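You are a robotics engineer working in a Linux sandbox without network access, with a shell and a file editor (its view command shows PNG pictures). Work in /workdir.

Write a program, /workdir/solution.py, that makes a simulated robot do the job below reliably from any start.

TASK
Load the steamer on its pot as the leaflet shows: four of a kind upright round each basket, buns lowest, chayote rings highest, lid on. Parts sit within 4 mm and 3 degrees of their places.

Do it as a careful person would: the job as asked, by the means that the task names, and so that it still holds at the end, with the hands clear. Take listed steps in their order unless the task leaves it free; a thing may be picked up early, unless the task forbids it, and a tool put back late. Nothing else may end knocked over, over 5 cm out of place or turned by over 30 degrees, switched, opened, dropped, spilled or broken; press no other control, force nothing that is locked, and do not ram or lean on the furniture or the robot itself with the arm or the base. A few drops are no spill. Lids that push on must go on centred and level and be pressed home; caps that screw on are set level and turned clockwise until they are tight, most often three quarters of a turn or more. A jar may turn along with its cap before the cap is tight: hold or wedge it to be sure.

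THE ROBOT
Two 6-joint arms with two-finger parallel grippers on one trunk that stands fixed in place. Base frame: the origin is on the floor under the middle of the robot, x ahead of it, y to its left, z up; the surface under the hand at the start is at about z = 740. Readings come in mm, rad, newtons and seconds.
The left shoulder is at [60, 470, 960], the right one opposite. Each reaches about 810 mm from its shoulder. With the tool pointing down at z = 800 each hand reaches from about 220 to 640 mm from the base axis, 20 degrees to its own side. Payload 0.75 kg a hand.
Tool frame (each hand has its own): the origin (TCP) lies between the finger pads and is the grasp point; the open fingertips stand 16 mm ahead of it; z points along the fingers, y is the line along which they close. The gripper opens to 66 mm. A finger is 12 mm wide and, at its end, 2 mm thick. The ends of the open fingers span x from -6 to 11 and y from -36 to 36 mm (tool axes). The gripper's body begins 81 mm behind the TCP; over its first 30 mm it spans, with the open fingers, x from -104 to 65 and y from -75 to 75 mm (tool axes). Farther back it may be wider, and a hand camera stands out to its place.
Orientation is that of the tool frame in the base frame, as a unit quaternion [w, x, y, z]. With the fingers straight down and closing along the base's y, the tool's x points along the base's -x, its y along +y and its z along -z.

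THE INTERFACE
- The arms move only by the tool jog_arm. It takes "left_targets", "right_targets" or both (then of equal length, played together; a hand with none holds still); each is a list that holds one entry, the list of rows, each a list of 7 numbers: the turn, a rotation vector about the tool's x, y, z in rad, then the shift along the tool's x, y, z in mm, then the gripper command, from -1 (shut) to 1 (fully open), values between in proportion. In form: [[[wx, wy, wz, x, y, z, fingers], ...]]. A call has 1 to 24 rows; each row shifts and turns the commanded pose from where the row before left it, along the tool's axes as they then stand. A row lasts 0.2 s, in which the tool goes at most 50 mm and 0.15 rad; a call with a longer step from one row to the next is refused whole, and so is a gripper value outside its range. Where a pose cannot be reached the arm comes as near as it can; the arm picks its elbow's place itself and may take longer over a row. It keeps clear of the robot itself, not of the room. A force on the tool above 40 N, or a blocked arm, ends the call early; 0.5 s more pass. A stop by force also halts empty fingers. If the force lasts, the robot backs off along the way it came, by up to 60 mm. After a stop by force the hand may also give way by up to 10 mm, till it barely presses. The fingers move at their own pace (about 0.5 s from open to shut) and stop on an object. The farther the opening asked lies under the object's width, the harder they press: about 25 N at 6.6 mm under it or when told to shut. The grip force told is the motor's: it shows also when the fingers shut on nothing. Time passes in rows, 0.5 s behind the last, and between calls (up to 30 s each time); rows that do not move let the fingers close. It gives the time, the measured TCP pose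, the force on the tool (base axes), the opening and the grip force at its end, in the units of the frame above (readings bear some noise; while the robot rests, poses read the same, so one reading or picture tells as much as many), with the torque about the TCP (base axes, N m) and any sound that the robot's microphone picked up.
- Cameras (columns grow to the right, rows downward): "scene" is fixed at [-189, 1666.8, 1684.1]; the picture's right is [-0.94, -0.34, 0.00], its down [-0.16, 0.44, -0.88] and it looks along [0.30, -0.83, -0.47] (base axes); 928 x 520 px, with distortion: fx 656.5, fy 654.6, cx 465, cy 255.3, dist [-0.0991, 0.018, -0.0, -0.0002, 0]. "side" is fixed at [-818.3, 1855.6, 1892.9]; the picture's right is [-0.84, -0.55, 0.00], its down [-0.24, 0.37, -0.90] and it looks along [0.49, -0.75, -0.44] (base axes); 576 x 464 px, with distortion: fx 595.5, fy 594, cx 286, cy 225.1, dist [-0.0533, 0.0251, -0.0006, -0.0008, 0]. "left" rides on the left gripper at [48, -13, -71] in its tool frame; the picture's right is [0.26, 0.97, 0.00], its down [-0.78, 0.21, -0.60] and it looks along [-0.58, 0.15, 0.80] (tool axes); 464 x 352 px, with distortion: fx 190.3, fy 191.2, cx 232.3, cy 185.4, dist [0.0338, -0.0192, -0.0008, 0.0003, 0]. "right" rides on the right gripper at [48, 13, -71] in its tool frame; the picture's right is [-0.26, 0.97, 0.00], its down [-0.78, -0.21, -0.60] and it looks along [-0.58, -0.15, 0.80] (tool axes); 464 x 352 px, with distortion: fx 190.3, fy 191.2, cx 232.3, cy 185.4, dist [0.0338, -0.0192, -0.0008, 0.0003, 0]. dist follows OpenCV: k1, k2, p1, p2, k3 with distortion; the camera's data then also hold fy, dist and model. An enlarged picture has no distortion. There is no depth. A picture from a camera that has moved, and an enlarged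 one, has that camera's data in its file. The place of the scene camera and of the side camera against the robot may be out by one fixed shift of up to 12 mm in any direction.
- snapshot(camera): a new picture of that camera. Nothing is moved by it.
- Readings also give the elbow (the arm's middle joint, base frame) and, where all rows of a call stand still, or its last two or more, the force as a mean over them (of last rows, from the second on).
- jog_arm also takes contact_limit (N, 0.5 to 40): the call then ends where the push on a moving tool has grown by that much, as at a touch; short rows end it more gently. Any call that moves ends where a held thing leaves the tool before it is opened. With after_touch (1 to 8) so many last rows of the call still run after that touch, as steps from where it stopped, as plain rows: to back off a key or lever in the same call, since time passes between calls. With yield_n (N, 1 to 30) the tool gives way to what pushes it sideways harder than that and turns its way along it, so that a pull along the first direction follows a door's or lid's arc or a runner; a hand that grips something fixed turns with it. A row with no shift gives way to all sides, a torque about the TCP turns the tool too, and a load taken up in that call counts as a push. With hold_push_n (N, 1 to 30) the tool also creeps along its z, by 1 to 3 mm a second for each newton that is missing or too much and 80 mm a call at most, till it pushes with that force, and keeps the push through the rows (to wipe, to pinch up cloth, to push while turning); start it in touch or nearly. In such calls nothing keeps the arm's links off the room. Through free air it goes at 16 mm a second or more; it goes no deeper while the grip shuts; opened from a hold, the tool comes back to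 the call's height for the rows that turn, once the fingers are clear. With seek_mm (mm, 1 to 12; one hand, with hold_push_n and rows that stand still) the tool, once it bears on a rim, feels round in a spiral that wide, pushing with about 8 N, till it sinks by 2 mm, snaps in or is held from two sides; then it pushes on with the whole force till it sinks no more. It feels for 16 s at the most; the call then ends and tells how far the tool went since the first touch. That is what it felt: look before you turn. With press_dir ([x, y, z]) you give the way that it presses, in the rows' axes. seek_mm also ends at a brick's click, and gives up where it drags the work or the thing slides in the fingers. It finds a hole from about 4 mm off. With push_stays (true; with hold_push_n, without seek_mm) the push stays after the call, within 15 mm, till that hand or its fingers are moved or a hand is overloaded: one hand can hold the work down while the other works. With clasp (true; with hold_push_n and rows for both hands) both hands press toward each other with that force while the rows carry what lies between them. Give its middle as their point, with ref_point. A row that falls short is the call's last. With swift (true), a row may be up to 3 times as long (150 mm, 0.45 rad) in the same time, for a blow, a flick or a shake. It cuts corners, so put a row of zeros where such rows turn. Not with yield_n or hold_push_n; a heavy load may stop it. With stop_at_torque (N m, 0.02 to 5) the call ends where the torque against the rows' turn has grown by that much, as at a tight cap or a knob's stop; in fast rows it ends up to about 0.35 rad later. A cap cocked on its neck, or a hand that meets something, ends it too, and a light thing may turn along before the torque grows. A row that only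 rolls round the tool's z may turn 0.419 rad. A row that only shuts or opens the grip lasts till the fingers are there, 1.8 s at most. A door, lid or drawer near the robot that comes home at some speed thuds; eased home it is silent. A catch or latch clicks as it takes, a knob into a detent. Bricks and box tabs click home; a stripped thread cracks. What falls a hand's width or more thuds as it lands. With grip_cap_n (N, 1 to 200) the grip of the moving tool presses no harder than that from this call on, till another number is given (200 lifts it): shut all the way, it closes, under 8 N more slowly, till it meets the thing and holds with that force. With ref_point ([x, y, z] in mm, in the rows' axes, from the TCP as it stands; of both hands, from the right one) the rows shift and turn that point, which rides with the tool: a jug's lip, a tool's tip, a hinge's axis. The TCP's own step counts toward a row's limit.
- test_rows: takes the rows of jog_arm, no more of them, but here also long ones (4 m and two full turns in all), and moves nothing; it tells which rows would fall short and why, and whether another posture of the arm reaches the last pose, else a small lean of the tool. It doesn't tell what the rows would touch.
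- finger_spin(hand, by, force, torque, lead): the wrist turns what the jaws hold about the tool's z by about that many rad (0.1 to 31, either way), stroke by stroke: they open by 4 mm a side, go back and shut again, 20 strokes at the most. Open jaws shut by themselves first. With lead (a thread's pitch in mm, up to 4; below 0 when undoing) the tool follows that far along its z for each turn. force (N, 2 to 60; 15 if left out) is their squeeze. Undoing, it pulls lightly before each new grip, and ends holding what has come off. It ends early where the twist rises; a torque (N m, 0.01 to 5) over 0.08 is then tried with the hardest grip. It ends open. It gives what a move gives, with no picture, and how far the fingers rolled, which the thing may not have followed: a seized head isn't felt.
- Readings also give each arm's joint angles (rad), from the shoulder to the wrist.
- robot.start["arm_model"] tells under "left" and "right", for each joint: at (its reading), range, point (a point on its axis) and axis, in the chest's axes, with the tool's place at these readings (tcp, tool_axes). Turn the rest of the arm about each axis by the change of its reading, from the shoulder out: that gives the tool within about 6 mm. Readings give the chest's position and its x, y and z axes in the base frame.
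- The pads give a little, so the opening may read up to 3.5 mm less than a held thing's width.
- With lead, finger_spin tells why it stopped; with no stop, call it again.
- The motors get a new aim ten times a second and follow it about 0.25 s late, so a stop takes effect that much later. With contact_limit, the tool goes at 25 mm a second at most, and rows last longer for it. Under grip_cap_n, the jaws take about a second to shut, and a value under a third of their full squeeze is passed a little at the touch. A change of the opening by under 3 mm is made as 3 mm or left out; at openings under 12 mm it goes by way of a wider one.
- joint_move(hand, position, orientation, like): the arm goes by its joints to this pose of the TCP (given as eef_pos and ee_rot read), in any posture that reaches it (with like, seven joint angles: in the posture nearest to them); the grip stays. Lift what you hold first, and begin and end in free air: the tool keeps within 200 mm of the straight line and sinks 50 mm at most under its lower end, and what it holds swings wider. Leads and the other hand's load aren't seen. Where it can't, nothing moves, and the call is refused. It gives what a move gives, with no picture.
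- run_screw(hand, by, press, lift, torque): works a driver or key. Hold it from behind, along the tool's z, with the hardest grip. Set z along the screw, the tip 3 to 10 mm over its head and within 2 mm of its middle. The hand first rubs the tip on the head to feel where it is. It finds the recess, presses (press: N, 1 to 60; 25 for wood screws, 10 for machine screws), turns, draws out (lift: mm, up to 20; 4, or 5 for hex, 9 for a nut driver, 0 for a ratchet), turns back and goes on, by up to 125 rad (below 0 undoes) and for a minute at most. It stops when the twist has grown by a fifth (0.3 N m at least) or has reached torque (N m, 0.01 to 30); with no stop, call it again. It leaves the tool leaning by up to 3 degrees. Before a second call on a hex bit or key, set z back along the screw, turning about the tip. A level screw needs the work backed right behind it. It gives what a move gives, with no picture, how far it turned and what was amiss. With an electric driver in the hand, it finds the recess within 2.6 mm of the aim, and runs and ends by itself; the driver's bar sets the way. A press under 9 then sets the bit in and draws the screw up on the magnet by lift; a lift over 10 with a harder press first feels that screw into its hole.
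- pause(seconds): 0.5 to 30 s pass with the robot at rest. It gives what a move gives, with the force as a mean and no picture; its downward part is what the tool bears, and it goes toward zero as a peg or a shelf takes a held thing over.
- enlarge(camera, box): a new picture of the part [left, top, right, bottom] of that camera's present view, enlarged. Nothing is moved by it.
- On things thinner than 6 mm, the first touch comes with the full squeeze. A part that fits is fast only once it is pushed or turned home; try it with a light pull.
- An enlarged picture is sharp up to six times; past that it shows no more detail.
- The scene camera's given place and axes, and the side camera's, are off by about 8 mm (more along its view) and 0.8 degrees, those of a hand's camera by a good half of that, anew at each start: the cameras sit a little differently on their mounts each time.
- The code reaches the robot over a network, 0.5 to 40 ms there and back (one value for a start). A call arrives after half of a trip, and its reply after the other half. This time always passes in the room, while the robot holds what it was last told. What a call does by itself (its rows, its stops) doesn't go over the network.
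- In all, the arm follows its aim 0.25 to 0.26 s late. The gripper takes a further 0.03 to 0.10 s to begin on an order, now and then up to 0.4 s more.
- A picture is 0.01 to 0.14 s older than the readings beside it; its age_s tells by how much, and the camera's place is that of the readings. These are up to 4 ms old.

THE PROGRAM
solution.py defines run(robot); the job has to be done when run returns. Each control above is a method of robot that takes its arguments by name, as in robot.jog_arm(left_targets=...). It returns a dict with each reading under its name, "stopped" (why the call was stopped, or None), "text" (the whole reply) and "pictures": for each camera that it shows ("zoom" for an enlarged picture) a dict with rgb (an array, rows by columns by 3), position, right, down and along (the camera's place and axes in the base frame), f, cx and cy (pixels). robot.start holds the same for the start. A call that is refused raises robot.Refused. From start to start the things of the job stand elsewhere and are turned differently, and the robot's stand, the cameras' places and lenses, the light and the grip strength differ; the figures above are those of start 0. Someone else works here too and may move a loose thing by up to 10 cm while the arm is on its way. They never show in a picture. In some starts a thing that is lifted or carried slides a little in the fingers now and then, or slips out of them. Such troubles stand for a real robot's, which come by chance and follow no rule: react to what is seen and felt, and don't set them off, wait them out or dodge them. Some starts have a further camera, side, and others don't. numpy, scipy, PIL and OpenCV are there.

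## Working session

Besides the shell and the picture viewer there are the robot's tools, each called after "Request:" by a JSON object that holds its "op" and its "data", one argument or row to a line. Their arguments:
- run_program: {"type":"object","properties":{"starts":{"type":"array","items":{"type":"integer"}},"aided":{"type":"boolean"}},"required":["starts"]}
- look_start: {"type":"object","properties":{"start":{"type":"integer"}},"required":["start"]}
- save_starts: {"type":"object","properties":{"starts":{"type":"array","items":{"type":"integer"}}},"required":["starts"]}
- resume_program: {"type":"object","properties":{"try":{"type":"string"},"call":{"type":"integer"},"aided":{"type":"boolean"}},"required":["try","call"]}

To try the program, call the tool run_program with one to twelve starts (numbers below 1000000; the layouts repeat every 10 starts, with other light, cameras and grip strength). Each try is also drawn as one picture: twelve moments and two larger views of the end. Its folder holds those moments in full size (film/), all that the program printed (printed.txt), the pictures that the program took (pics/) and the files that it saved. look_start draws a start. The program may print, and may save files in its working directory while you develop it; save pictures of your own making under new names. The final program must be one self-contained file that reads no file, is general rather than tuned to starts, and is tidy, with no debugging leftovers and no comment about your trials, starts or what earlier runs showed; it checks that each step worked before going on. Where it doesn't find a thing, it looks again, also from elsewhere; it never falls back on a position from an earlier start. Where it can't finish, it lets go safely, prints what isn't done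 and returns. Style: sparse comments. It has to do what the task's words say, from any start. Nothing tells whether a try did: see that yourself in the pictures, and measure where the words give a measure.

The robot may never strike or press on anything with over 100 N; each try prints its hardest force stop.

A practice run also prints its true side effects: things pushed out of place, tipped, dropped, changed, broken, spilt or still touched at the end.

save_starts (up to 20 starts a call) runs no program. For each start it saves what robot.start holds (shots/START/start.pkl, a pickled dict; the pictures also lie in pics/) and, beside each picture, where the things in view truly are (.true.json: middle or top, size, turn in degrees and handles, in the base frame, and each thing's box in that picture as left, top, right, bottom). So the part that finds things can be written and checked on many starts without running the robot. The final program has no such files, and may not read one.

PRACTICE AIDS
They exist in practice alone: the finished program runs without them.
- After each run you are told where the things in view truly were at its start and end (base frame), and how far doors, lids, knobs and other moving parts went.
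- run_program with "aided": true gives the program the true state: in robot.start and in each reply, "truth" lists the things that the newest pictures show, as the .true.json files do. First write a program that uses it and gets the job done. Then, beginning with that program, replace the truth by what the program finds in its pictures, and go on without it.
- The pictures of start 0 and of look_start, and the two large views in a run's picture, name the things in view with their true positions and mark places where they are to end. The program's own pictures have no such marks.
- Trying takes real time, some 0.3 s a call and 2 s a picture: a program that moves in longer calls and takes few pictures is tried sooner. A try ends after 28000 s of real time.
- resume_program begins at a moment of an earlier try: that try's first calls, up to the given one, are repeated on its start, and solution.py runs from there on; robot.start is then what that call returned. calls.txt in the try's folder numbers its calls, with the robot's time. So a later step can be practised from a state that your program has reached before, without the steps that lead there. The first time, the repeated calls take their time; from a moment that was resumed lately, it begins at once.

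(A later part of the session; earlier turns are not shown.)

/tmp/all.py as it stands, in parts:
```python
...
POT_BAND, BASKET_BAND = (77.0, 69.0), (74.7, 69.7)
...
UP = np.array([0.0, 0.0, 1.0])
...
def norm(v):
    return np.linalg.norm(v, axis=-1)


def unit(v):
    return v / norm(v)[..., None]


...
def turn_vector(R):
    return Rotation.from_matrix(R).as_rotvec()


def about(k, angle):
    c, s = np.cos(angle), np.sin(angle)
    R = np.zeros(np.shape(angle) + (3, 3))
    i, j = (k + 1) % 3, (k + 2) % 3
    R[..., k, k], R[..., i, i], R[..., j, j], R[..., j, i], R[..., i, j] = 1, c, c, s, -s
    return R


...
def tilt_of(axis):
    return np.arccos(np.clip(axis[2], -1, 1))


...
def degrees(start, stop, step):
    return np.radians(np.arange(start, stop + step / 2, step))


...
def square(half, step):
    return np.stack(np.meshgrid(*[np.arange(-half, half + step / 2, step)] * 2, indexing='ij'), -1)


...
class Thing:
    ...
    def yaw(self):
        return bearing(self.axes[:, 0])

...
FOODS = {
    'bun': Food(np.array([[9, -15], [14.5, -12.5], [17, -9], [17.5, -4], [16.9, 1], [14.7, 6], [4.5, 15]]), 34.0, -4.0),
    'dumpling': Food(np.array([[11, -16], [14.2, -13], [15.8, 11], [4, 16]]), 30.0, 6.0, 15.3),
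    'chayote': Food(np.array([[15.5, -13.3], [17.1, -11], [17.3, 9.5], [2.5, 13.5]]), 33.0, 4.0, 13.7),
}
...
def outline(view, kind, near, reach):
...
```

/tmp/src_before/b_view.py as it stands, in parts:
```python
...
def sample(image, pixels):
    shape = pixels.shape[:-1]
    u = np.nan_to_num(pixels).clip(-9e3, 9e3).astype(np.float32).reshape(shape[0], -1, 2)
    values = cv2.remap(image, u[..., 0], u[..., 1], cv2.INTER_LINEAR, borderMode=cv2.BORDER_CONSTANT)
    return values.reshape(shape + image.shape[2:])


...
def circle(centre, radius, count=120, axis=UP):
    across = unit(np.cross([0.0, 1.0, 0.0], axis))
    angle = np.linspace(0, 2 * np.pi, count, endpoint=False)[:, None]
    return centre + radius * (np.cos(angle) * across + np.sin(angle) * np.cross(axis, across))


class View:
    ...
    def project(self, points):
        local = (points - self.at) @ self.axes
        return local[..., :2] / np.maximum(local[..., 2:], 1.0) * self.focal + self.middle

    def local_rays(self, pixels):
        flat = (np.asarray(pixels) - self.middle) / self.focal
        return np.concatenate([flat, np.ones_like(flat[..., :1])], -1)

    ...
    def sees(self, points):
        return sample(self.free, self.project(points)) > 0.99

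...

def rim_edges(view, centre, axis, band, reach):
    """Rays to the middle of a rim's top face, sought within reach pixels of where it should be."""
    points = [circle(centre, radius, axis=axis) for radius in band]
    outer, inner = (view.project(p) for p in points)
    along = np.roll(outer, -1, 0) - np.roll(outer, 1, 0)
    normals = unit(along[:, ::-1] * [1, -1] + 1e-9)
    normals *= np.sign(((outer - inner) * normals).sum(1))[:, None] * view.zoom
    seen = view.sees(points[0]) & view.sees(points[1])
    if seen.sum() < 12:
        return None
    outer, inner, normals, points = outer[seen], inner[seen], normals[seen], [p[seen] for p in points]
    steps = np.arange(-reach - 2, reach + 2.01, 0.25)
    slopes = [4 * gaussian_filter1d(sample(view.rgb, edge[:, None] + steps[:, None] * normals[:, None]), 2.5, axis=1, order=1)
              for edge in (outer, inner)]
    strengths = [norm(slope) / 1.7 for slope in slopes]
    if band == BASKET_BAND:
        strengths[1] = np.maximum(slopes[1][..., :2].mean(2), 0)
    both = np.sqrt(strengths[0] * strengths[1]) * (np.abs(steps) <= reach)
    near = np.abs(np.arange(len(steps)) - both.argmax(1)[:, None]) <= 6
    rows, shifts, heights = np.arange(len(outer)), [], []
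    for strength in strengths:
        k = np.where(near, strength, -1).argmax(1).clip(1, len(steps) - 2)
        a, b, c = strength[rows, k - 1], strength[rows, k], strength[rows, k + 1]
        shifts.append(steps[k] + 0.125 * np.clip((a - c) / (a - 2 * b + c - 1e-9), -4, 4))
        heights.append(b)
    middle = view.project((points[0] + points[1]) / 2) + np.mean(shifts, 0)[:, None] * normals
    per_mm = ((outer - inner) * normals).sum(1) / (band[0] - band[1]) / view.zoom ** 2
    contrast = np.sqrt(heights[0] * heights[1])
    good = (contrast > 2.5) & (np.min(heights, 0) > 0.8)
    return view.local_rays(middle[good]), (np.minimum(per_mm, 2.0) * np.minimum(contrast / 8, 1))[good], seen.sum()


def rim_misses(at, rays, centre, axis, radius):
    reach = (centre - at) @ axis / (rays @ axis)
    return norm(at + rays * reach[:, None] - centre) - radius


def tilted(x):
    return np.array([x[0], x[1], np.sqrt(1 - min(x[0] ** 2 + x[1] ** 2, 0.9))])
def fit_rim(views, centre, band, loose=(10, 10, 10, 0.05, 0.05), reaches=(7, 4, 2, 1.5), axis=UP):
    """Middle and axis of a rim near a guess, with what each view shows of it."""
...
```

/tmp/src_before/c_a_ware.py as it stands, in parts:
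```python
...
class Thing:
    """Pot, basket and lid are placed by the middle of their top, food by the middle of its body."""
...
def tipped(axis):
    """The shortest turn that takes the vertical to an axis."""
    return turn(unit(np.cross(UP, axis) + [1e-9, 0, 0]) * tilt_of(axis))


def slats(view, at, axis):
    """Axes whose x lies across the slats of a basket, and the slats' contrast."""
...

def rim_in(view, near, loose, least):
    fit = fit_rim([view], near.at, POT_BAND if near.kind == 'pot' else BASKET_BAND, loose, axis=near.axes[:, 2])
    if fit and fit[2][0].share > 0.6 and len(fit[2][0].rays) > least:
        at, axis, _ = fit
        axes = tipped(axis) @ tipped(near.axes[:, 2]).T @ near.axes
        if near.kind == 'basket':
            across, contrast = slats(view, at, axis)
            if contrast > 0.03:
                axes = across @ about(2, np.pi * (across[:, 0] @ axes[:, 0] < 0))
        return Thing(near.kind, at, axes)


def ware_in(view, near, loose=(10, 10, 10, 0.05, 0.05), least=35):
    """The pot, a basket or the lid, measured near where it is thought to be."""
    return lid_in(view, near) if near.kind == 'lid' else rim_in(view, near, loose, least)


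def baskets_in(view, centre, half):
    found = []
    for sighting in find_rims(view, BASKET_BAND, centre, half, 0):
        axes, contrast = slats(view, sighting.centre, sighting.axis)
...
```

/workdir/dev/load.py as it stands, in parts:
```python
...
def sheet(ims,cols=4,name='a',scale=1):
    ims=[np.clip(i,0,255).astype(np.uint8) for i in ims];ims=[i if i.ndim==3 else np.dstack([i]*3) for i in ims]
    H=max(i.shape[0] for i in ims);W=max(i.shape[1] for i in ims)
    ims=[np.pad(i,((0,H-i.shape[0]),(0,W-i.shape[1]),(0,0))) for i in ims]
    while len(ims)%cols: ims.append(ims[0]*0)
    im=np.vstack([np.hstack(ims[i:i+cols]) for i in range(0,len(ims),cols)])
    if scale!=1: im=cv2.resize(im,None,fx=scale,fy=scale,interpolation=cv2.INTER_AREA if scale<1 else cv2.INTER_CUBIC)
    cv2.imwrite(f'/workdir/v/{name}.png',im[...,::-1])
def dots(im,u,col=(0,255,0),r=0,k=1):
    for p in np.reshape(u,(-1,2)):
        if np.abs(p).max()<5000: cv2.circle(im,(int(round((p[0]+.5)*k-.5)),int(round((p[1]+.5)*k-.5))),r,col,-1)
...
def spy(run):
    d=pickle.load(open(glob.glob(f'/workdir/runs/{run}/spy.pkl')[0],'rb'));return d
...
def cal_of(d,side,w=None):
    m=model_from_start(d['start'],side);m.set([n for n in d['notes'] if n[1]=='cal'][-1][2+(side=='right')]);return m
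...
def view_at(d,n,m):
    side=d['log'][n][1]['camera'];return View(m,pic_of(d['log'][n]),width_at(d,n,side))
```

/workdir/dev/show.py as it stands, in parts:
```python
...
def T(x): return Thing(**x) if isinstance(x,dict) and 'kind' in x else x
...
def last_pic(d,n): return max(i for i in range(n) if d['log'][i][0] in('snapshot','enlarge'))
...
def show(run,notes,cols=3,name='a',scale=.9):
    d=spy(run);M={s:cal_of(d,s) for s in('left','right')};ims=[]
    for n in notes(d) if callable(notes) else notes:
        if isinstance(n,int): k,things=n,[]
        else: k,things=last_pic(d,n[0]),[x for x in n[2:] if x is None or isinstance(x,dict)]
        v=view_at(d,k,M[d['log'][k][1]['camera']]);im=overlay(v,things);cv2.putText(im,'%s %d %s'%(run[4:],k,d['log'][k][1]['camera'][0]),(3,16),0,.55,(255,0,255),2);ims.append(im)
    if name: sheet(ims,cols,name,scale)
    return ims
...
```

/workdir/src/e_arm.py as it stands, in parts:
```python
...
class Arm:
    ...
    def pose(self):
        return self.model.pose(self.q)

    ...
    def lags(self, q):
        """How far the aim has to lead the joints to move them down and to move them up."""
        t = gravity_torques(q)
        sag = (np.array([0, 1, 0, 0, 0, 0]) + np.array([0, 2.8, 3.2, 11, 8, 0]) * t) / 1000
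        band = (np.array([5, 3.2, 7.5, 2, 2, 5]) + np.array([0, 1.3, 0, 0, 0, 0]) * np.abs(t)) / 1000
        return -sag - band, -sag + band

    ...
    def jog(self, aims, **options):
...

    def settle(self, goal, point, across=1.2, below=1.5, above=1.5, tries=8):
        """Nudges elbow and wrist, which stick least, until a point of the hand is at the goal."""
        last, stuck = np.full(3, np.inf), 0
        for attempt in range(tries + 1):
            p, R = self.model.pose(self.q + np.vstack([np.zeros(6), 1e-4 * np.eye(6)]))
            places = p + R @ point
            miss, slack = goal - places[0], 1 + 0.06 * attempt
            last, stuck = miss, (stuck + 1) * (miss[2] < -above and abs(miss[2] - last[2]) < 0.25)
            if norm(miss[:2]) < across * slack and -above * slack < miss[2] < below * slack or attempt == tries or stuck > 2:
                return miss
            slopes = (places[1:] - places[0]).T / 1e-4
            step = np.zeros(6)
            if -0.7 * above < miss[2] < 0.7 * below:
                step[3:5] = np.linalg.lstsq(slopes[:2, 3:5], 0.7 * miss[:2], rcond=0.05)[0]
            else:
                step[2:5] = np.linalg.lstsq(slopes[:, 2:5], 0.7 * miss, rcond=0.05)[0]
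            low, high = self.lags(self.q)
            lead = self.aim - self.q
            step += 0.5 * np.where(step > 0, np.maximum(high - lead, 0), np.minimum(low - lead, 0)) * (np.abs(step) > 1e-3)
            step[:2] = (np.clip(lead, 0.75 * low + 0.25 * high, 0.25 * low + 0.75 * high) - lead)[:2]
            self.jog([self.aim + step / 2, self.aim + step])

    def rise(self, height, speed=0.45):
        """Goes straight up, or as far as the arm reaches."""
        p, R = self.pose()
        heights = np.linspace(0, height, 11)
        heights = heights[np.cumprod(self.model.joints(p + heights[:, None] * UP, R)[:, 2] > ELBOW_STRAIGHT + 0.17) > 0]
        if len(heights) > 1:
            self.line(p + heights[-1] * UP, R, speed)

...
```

View /workdir/start0/pics/000_scene.png

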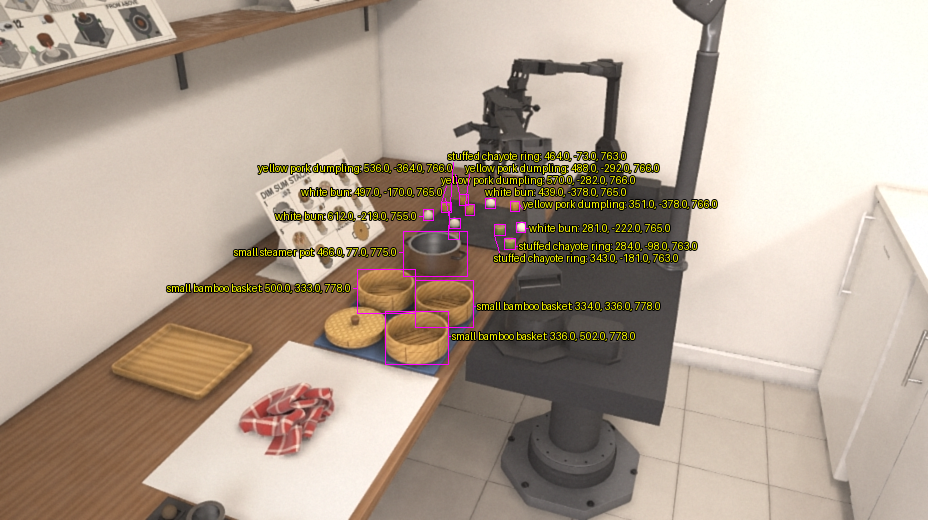

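```bash
cd /workdir && cp -r src /tmp/src_ctx1 && python3 - <<'E'
import re
s=open('src/b_view.py').read()
a=s.index("def rim_edges");b=s.index("def rim_misses")
new='''def rim_edges(view, centre, axis, band, reach):
    """Rays to the middle of a rim's top face, sought within reach pixels of where it should be."""
    points = [circle(centre, radius, axis=axis) for radius in band]
    outer, inner = (view.project(p) for p in points)
    along = np.roll(outer, -1, 0) - np.roll(outer, 1, 0)
    normals = unit(along[:, ::-1] * [1, -1] + 1e-9)
    normals *= np.sign(((outer - inner) * normals).sum(1))[:, None] * view.zoom
    seen = view.sees(points[0]) & view.sees(points[1])
    if seen.sum() < 12:
        return None
    outer, inner, normals, points = outer[seen], inner[seen], normals[seen], [p[seen] for p in points]
    steps = np.arange(-reach - 2, reach + 2.01, 0.25)
    slopes = [4 * gaussian_filter1d(sample(view.rgb, edge[:, None] + steps[:, None] * normals[:, None]), 2.5, axis=1, order=1)
              for edge in (outer, inner)]
    strengths = [norm(slope) / 1.7 for slope in slopes]
    # A lit inner wall can be as bright as the rim; the outer edge then counts alone where it is an outline.
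    alone = 0.15 * (band == BASKET_BAND) * (((points[0] - centre) * (view.at - points[0])).sum(1) < 0)
    if band == BASKET_BAND:
        strengths[1] = np.maximum(slopes[1][..., :2].mean(2), 0)
    both = strengths[0] * np.maximum(strengths[1], alone[:, None] * strengths[0]) * (np.abs(steps) <= reach)
    near = np.abs(np.arange(len(steps)) - both.argmax(1)[:, None]) <= 6
    rows, shifts, heights = np.arange(len(outer)), [], []
    for strength in strengths:
        k = np.where(near, strength, -1).argmax(1).clip(1, len(steps) - 2)
        a, b, c = strength[rows, k - 1], strength[rows, k], strength[rows, k + 1]
        shifts.append(steps[k] + 0.125 * np.clip((a - c) / (a - 2 * b + c - 1e-9), -4, 4))
        heights.append(b)
    bleed = np.average(shifts[0] - shifts[1], weights=np.min(heights, 0).clip(0.01, 6) ** 2) / 2
    shift = np.where(heights[1] < np.minimum(alone * heights[0], 3), shifts[0] - bleed, np.mean(shifts, 0))
    heights[1] = np.maximum(heights[1], alone * heights[0])
    middle = view.project((points[0] + points[1]) / 2) + shift[:, None] * normals
    per_mm = ((outer - inner) * normals).sum(1) / (band[0] - band[1]) / view.zoom ** 2
    contrast = np.sqrt(heights[0] * heights[1])
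    good = (contrast > 2.5) & (np.min(heights, 0) > 0.8)
    return view.local_rays(middle[good]), (np.minimum(per_mm, 2.0) * np.minimum(contrast / 8, 1))[good], seen.sum()


'''
open('/tmp/old_rim.py','w').write(s[a:b].replace('def rim_edges','def rim_old'))
open('src/b_view.py','w').write(s[:a]+new+s[b:])
E
cat > /tmp/v1.py <<'E'
exec(open('/workdir/dev/show.py').read().split("if __name__")[0]);exec(open('/tmp/old_rim.py').read());rim_new=rim_edges
# all left-camera views after the survey; compare against truth of baskets standing on the mat
for run in ['014_start19','014_start2','014_start5','014_start8']:
    d=spy(run);m=cal_of(d,'left');n0=[n for n in d['notes'] if n[1]=='cal'][0][0]
    for n,e in enumerate(d['log']):
        if n<n0 or e[0] not in('snapshot','enlarge') or e[1]['camera']!='left': continue
        v=view_at(d,n,m);tr=e[2].get('truth');tr=tr if isinstance(tr,list) else tr['things']
        B=[np.array(t['centre'])+28*UP for t in tr if 'basket' in t['name'] and t['centre'][2]<785]
        if not B: continue
        b=min(B,key=lambda b:norm(v.project(b)-np.array(v.size)/2))
        if norm(b-v.at)>300 or norm(v.project(b)-np.array(v.size)/2)>230: continue
        o=''
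        for f in (rim_old,rim_new):
            rim_edges=f
            fit=fit_rim([v],b+[2,-2,0],BASKET_BAND,(10,10,10,.05,.05) if e[0]=='enlarge' else (6,6,1,.004,.004))
            o+=' | '+('None' if not fit else '%s t%.1f s%.2f n%d'%((fit[0]-b).round(1),np.degrees(tilt_of(fit[1])),fit[2][0].share,len(fit[2][0].rays)))
        print(run[4:],n,e[0][:3],round(norm(b-v.at)),o)
E
python3 /tmp/v1.py
```

```text
start19 69 enl 202  | [ 0.7  3.5 -1.5] t1.0 s0.91 n98 | [ 0.6  3.4 -1.3] t1.0 s1.00 n108
start19 75 sna 127  | None | [ 0.9  3.8 -0.1] t0.0 s1.00 n20
start19 77 enl 200  | [ 0.9  3.4 -1.1] t0.1 s0.84 n90 | [ 0.9  3.4 -1.1] t0.2 s1.00 n107
start19 81 sna 143  | [-0.  -2.3 -0.1] t5.1 s0.36 n26 | [-0.8 -1.2 -8.1] t8.0 s0.50 n37
start19 118 enl 201  | [-3.3 -1.9 -0.4] t10.4 s0.54 n59 | [ 1.5 -3.1 -3.2] t10.0 s0.72 n79
start19 119 sna 201  | [ 0.7 -3.6 -1.7] t11.1 s0.56 n61 | [ 1.1  4.7 -0.4] t0.1 s1.00 n99
start19 121 enl 202  | [-4.3 -0.7  2.2] t11.4 s0.55 n59 | [ 1.3 -3.1 -3.3] t9.9 s0.69 n75
start19 125 sna 141  | [ 2.7  0.1 -6.4] t5.6 s0.49 n36 | [ 2.3  0.6 -4.9] t3.4 s0.47 n35
start19 127 enl 199  | [ 0.8  5.  -0.8] t1.4 s0.74 n81 | [-1.5 -3.9 -5.9] t15.6 s0.67 n74
start19 128 sna 199  | [ 1.2  4.8 -0.2] t0.1 s0.68 n75 | [ 1.3  4.8 -0.2] t0.1 s0.98 n108
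start19 130 enl 198  | [ 0.4 -3.4 -0.9] t10.2 s0.46 n51 | [ 1.5 -3.1 -2.2] t9.8 s0.70 n79
start19 131 sna 198  | [ 1.2 -3.1 -1. ] t10.5 s0.54 n56 | [ 1.7 -2.7 -2.3] t9.9 s0.74 n76
start19 133 enl 203  | [-4.2 -0.6  1.8] t11.2 s0.52 n56 | [ 1.3 -3.  -3.5] t9.8 s0.74 n81
start19 134 sna 203  | [ 0.8  4.7 -0.6] t0.0 s0.75 n81 | [ 0.8  4.6 -0.5] t0.1 s1.00 n108
start19 136 enl 199  | [ 0.8 -3.6 -1.8] t11.0 s0.46 n51 | [ 3.6 -3.  -3.6] t11.1 s0.70 n75
start19 141 sna 131  | None | None
start19 143 enl 200  | [ 1.   5.4 -0.1] t0.6 s0.82 n88 | [1.1 5.5 0. ] t0.4 s1.00 n107
start19 147 sna 132  | [-3.7 -6.6  0.2] t0.0 s0.36 n5 | [-0.4 -5.4  0.1] t0.0 s0.33 n5
start2 71 enl 200  | [ 1.9 -3.1 -0.4] t0.6 s1.00 n112 | [ 1.9 -3.1 -0.4] t0.6 s1.00 n112
start2 76 sna 219  | [ 3.6 -2.2 -0.6] t0.1 s1.00 n16 | [ 3.6 -2.2 -0.6] t0.1 s1.00 n16
start2 98 enl 201  | [ 0.9 -4.5 -0.1] t0.5 s1.00 n111 | [ 0.9 -4.5 -0.1] t0.4 s0.97 n108
start2 102 sna 155  | [ 1.1 -4.8 -0.1] t0.1 s0.92 n71 | [ 1.1 -4.8 -0.1] t0.1 s0.97 n75
start2 131 enl 200  | [ 3.2 -2.  -0.7] t0.7 s1.00 n110 | [ 3.2 -2.  -0.7] t0.7 s1.00 n110
start2 135 sna 134  | [ 3.5 -1.7 -0.4] t0.0 s0.96 n25 | [ 3.5 -1.7 -0.4] t0.0 s0.96 n25
start5 70 enl 199  | [-2.4 -5.7 11.7] t11.3 s0.61 n67 | [-6.6 -3.5  1.1] t3.1 s0.77 n84
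start5 74 sna 247  | None | None
start5 98 enl 199  | [-0.6 -1.8 -1.1] t8.8 s0.62 n68 | [-0.6 -1.9 -1. ] t8.9 s0.65 n71
start5 102 sna 130  | [-7.3 -3.2  0.1] t0.0 s1.00 n23 | [-7.3 -3.2  0.1] t0.0 s1.00 n23
start5 128 enl 201  | [-7.8 -3.2 -0.6] t9.4 s0.56 n62 | [-7.6 -2.5 -1. ] t8.9 s0.66 n73
start5 133 sna 142  | [ 2.9 -2.6  0.2] t4.6 s0.40 n27 | [ 3.1 -3.3 -0.3] t5.0 s0.42 n27
start8 70 enl 202  | [ 1.3  5.  -0.1] t1.0 s1.00 n106 | [ 3.3 13.1 -1.4] t18.4 s1.00 n105
start8 74 sna 237  | None | None
start8 94 enl 197  | [ 5.1  4.3 11.6] t10.7 s0.73 n67 | [ 4.9  3.8 11.6] t10.6 s0.74 n67
start8 98 sna 124  | [11.1 -7.4  0.1] t0.0 s0.33 n6 | [ 9.1 -6.2  0. ] t0.0 s0.44 n7
```

```bash
cd /workdir && cat > /tmp/v2.py <<'E'
exec(open('/workdir/dev/show.py').read().split("if __name__")[0])
ims=[]
for run,n,off in [('014_start19',118,[1,4.7,-.4]),('014_start19',147,[1.1,5.5,0]),('014_start5',98,[-7.3,-3.2,0]),('014_start8',94,[1.3,5,0]),('014_start5',133,[-7.3,-3.2,0]),('014_start8',98,[1.3,5,0])]:
    d=spy(run);m=cal_of(d,'left');e=d['log'][n]
    v=view_at(d,n,m);tr=e[2].get('truth');tr=tr if isinstance(tr,list) else tr['things']
    B=[np.array(t['centre'])+28*UP for t in tr if 'basket' in t['name'] and t['centre'][2]<785]
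    b=min(B,key=lambda b:norm(v.project(b)-np.array(v.size)/2))
    im=v.rgb.clip(0,255).astype(np.uint8).copy();dots(im,v.project(circle(b+off,72.2,40)),(255,0,0),1)
    r=rim_edges(v,b+[2,-2,0],UP,BASKET_BAND,7)
    if r: dots(im,r[0][:,:2]*v.focal+v.middle,(0,255,0),1)
    ims.append(im)
sheet(ims,3,'a',.93)
E
python3 /tmp/v2.py
```

```text
(no output)
```

View /workdir/v/a.png

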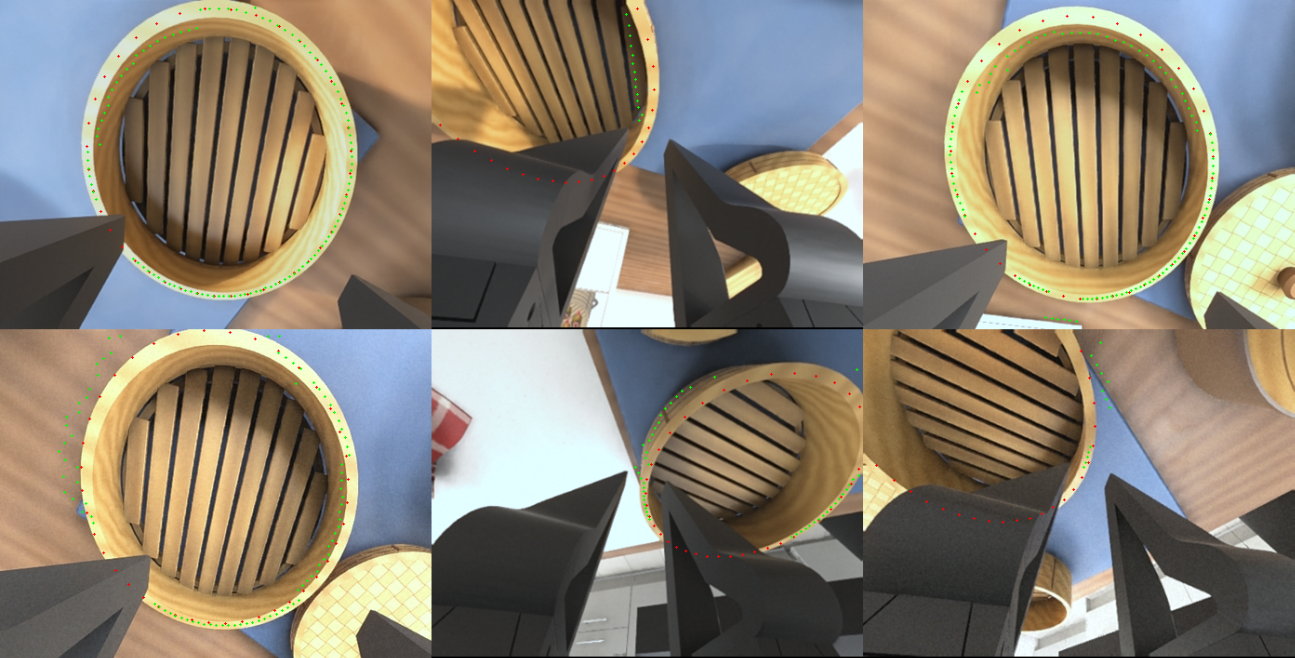

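```bash
cd /workdir && python3 - <<'E'
s=open('src/c_a_ware.py').read()
a=s.index("def rim_in");b=s.index("def ware_in")
new='''def rim_in(view, near, loose, least):
    band, axis = POT_BAND if near.kind == 'pot' else BASKET_BAND, near.axes[:, 2]
    shifts = square(15, 1.5).reshape(-1, 2) @ near.axes[:, :2].T
    rings = [shifts[:, None] + circle(near.at, radius, 60, axis) for radius in (band[0] + 2, np.mean(band), band[1] - 2)]
    outside, top, inside = (sample(view.rgb, view.project(ring)) for ring in rings)
    seen = view.sees(rings[0]) & view.sees(rings[2])
    edges = np.sqrt(np.minimum(norm(top - outside), 70) * np.minimum(norm(top - inside) + 10, 70))
    shift = shifts[((edges * seen).sum(1) / (seen.sum(1) + 5) - 0.03 * norm(shifts) ** 2).argmax()]
    fit = fit_rim([view], near.at + shift, band, loose, (4, 3, 2, 1.5), axis)
    if fit and fit[2][0].share > 0.7 and len(fit[2][0].rays) > least:
        at, axis, _ = fit
        axes = tipped(axis) @ tipped(near.axes[:, 2]).T @ near.axes
        if near.kind == 'basket':
            across, contrast = slats(view, at, axis)
            if contrast > 0.03:
                axes = across @ about(2, np.pi * (across[:, 0] @ axes[:, 0] < 0))
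        return Thing(near.kind, at, axes)


'''
open('src/c_a_ware.py','w').write(s[:a]+new+s[b:])
E
cat > /tmp/v1.py <<'E'
exec(open('/workdir/dev/show.py').read().split("if __name__")[0])
rng=np.random.default_rng(0)
for run in ['014_start19','014_start2','014_start5','014_start8']:
    d=spy(run);M={s:cal_of(d,s) for s in('left','right')};n0=[n for n in d['notes'] if n[1]=='cal'][0][0]
    o=''
    for n,e in enumerate(d['log']):
        if n<n0 or e[0] not in('snapshot','enlarge') or e[1]['camera']!='left': continue
        v=view_at(d,n,M['left']);tr=e[2].get('truth');tr=tr if isinstance(tr,list) else tr['things']
        B=[np.array(t['centre'])+28*UP for t in tr if 'basket' in t['name'] and t['centre'][2]<785]
        if not B: continue
        b=min(B,key=lambda b:norm(v.project(b)-np.array(v.size)/2))
        if norm(b-v.at)>300 or norm(v.project(b)-np.array(v.size)/2)>230: continue
        t=ware_in(v,Thing('basket',b+[2,-2,0],np.eye(3)),*(((10,10,10,.05,.05),35) if e[0]=='enlarge' else ((6,6,1,.004,.004),10)))
        o+=' %d%s'%(n,e[0][0])+('-' if not t else '%s t%.1f'%((t.at-b).round().astype(int),np.degrees(t.tilt)))
    print(run[4:],o)
    # logged watches
    o=''
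    for n in d['notes']:
        if n[1]=='watch' and n[2]['kind']=='basket':
            k=last_pic(d,n[0]);v=view_at(d,k,M['right']);old=T(n[3]);t=ware_in(v,T(n[2]))
            o+=' '+('-' if not t else '?' if not old else '%.1f/%.1f'%(norm(t.at-old.at),np.degrees(norm(turn_vector(t.axes@old.axes.T)))))
    print('   ',o)
E
python3 /tmp/v1.py
```

```text
start19  69e[ 1  3 -1] t1.0 75s[1 4 0] t0.0 77e[ 1  3 -1] t0.2 81s[ 1  4 -1] t0.1 118e[1 4 0] t0.7 119s[1 5 0] t0.1 121e[1 4 0] t0.7 125s[1 5 0] t0.0 127e[1 5 0] t0.5 128s[1 5 0] t0.1 130e[1 4 0] t0.7 131s[1 5 0] t0.1 133e[1 4 0] t0.7 134s[ 1  5 -1] t0.1 136e[1 4 0] t0.7 141s[1 5 0] t0.0 143e[1 6 0] t0.4 147s[1 5 0] t0.0
     - 0.1/0.2 0.1/0.2 0.0/0.1 0.0/0.1 0.0/0.1 0.0/0.0 0.0/0.0
start2  71e[ 2 -3  0] t0.6 76s[ 4 -2 -1] t0.1 98e[ 1 -5  0] t0.4 102s[ 1 -5  0] t0.1 131e[ 3 -2 -1] t0.7 135s[ 3 -2  0] t0.0
     0.1/0.0 0.1/0.2 0.2/0.3 0.6/0.9 0.0/0.0 0.0/0.1 0.0/0.0 0.1/0.2 0.0/0.1 0.0/0.1 2.3/1.4 0.0/0.1 0.1/0.1 0.0/0.1 0.0/0.0
start5  70e[-7 -3  0] t1.0 74s[-6 -4  0] t0.0 98e[-7 -3  0] t0.4 102s[-7 -3  0] t0.0 128e[-6 -2  0] t0.5 133s[-6 -2  1] t0.1
     0.3/0.1 0.0/0.1 0.1/0.1 0.0/0.1 0.0/0.0 0.2/0.0 0.2/0.4 0.2/0.5 0.2/0.4 0.0/0.1 0.0/0.0 0.2/0.1 0.1/0.2 0.1/0.2 0.4/0.6 0.0/0.0 0.0/0.0 - 0.1/0.0 -
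start8  70e[1 5 0] t1.0 74s- 94e[1 8 0] t0.5 98s[2 8 0] t0.0
     0.1/0.0 0.1/0.1 0.1/0.2 0.1/0.2 0.1/0.0 0.0/0.0 0.0/0.0 0.1/0.0 0.0/0.1 0.1/0.0 - - - - -
```

```bash
cd /workdir && python3 - <<'E'
s=open('src/e_arm.py').read()
a=s.index("    def settle(");b=s.index("    def rise(")
s=s[:a]+'''    def settle(self, goal, point, across=1.2, below=1.5, above=1.5, tries=8, axes=None):
        """Nudges elbow and wrist, which stick least, until a point of the hand is at the goal.

        With axes, the hand is also turned to their yaw.
        """
        last, stuck = np.full(3, np.inf), 0
        for attempt in range(tries + 1):
            p, R = self.model.pose(self.q + np.vstack([np.zeros(6), 1e-4 * np.eye(6)]))
            spins = np.zeros(7) if axes is None else 70 * turn_vector(R @ axes.T)[:, 2]
            misses = np.c_[goal - p - R @ point, -spins]
            miss, slack = misses[0, :3], 1 + 0.06 * attempt
            last, stuck = miss, (stuck + 1) * (miss[2] < -above and abs(miss[2] - last[2]) < 0.25)
            level = -above * slack < miss[2] < below * slack
            if level and max(norm(miss[:2]), abs(spins[0])) < across * slack or attempt == tries or stuck > 2:
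                return miss
            rows, joints = ([0, 1], [3, 4]) if -0.7 * above < miss[2] < 0.7 * below else ([0, 1, 2], [2, 3, 4])
            if axes is not None:
                rows, joints = rows + [3], joints + [5]
            slopes, step = (misses[0] - misses[1:]).T / 1e-4, np.zeros(6)
            step[joints] = np.linalg.lstsq(slopes[np.ix_(rows, joints)], 0.7 * misses[0, rows], rcond=0.05)[0]
            low, high = self.lags(self.q)
            lead = self.aim - self.q
            step += 0.5 * np.where(step > 0, np.maximum(high - lead, 0), np.minimum(low - lead, 0)) * (np.abs(step) > 1e-3)
            step[:2] = (np.clip(lead, 0.75 * low + 0.25 * high, 0.25 * low + 0.75 * high) - lead)[:2]
            self.jog([self.aim + step / 2, self.aim + step])

'''+s[b:]
open('src/e_arm.py','w').write(s)
E
cat > /tmp/v3.py <<'E'
exec(open('/workdir/dev/show.py').read().split("if __name__")[0])
ims=[]
for run in ['014_start19','014_start2','014_start5','014_start8']:
    d=spy(run);w=[n for n in d['notes'] if n[1]=='world'][0];P,room=w[4];im=np.zeros((330,330,3),np.uint8)
    px=lambda p:(np.array([330-p[...,1],740-p[...,0]]).T/2)
    for p,r in zip(P,room): cv2.circle(im,tuple(px(p).astype(int).tolist()),1,(int(min(60+r*4,255)),90,40+(r>35)*150),-1)
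    for t in w[2]+w[3]: cv2.circle(im,tuple(px(t['at']).astype(int).tolist()),9 if t['kind'] in FOODS else 38,(255,255,255),1)
    ims.append(im)
sheet(ims,4,'a',.95)
E
python3 /tmp/v3.py
```

```text
Traceback (most recent call last):
  File "/tmp/v3.py", line 6, in <module>
    for p,r in zip(P,room): cv2.circle(im,tuple(px(p).astype(int).tolist()),1,(int(min(60+r*4,255)),90,40+(r>35)*150),-1)
                            ~~~~~~~~~~^^^^^^^^^^^^^^^^^^^^^^^^^^^^^^^^^^^^^^^^^^^^^^^^^^^^^^^^^^^^^^^^^^^^^^^^^^^^^^^^^^^
cv2.error: OpenCV(4.12.0) :-1: error: (-5:Bad argument) in function 'circle'
> Overload resolution failed:
>  - Scalar value for argument 'color' is not numeric
>  - Scalar value for argument 'color' is not numeric
```

View /workdir/v/a.png

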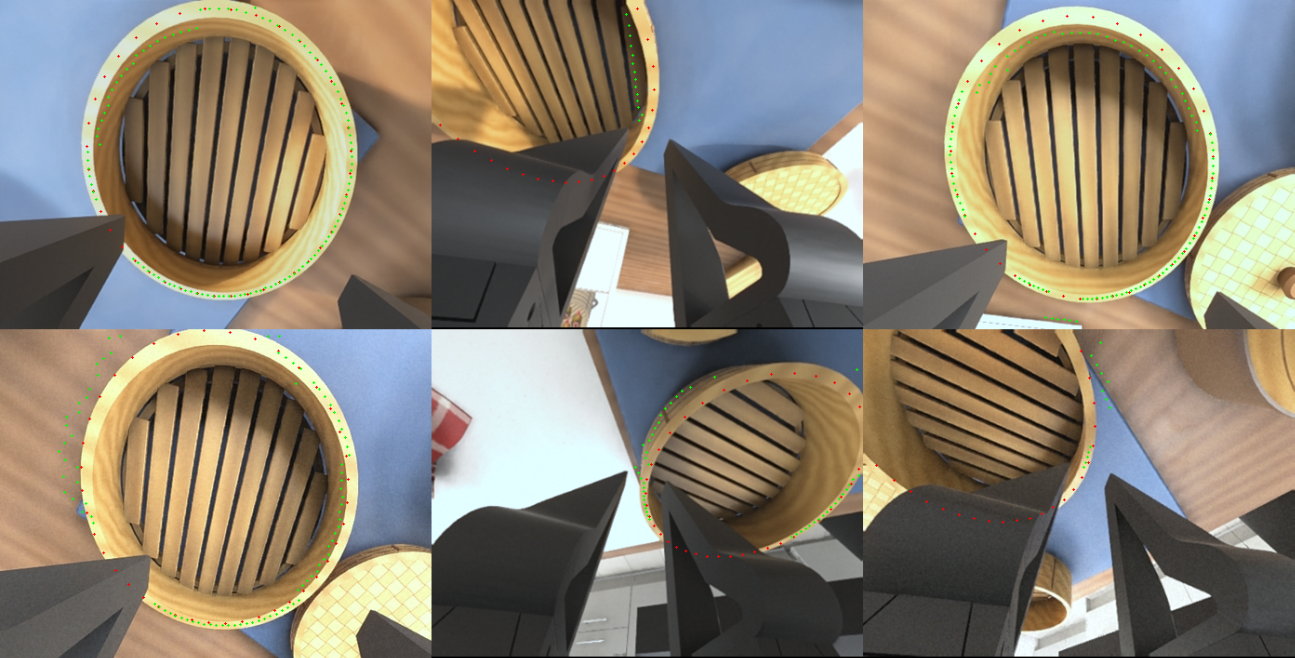

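```bash
cd /workdir && sed -i 's/40+(r>35)\*150/40+int(r>35)*150/' /tmp/v3.py && python3 /tmp/v3.py && echo ok
```

```text
ok
```

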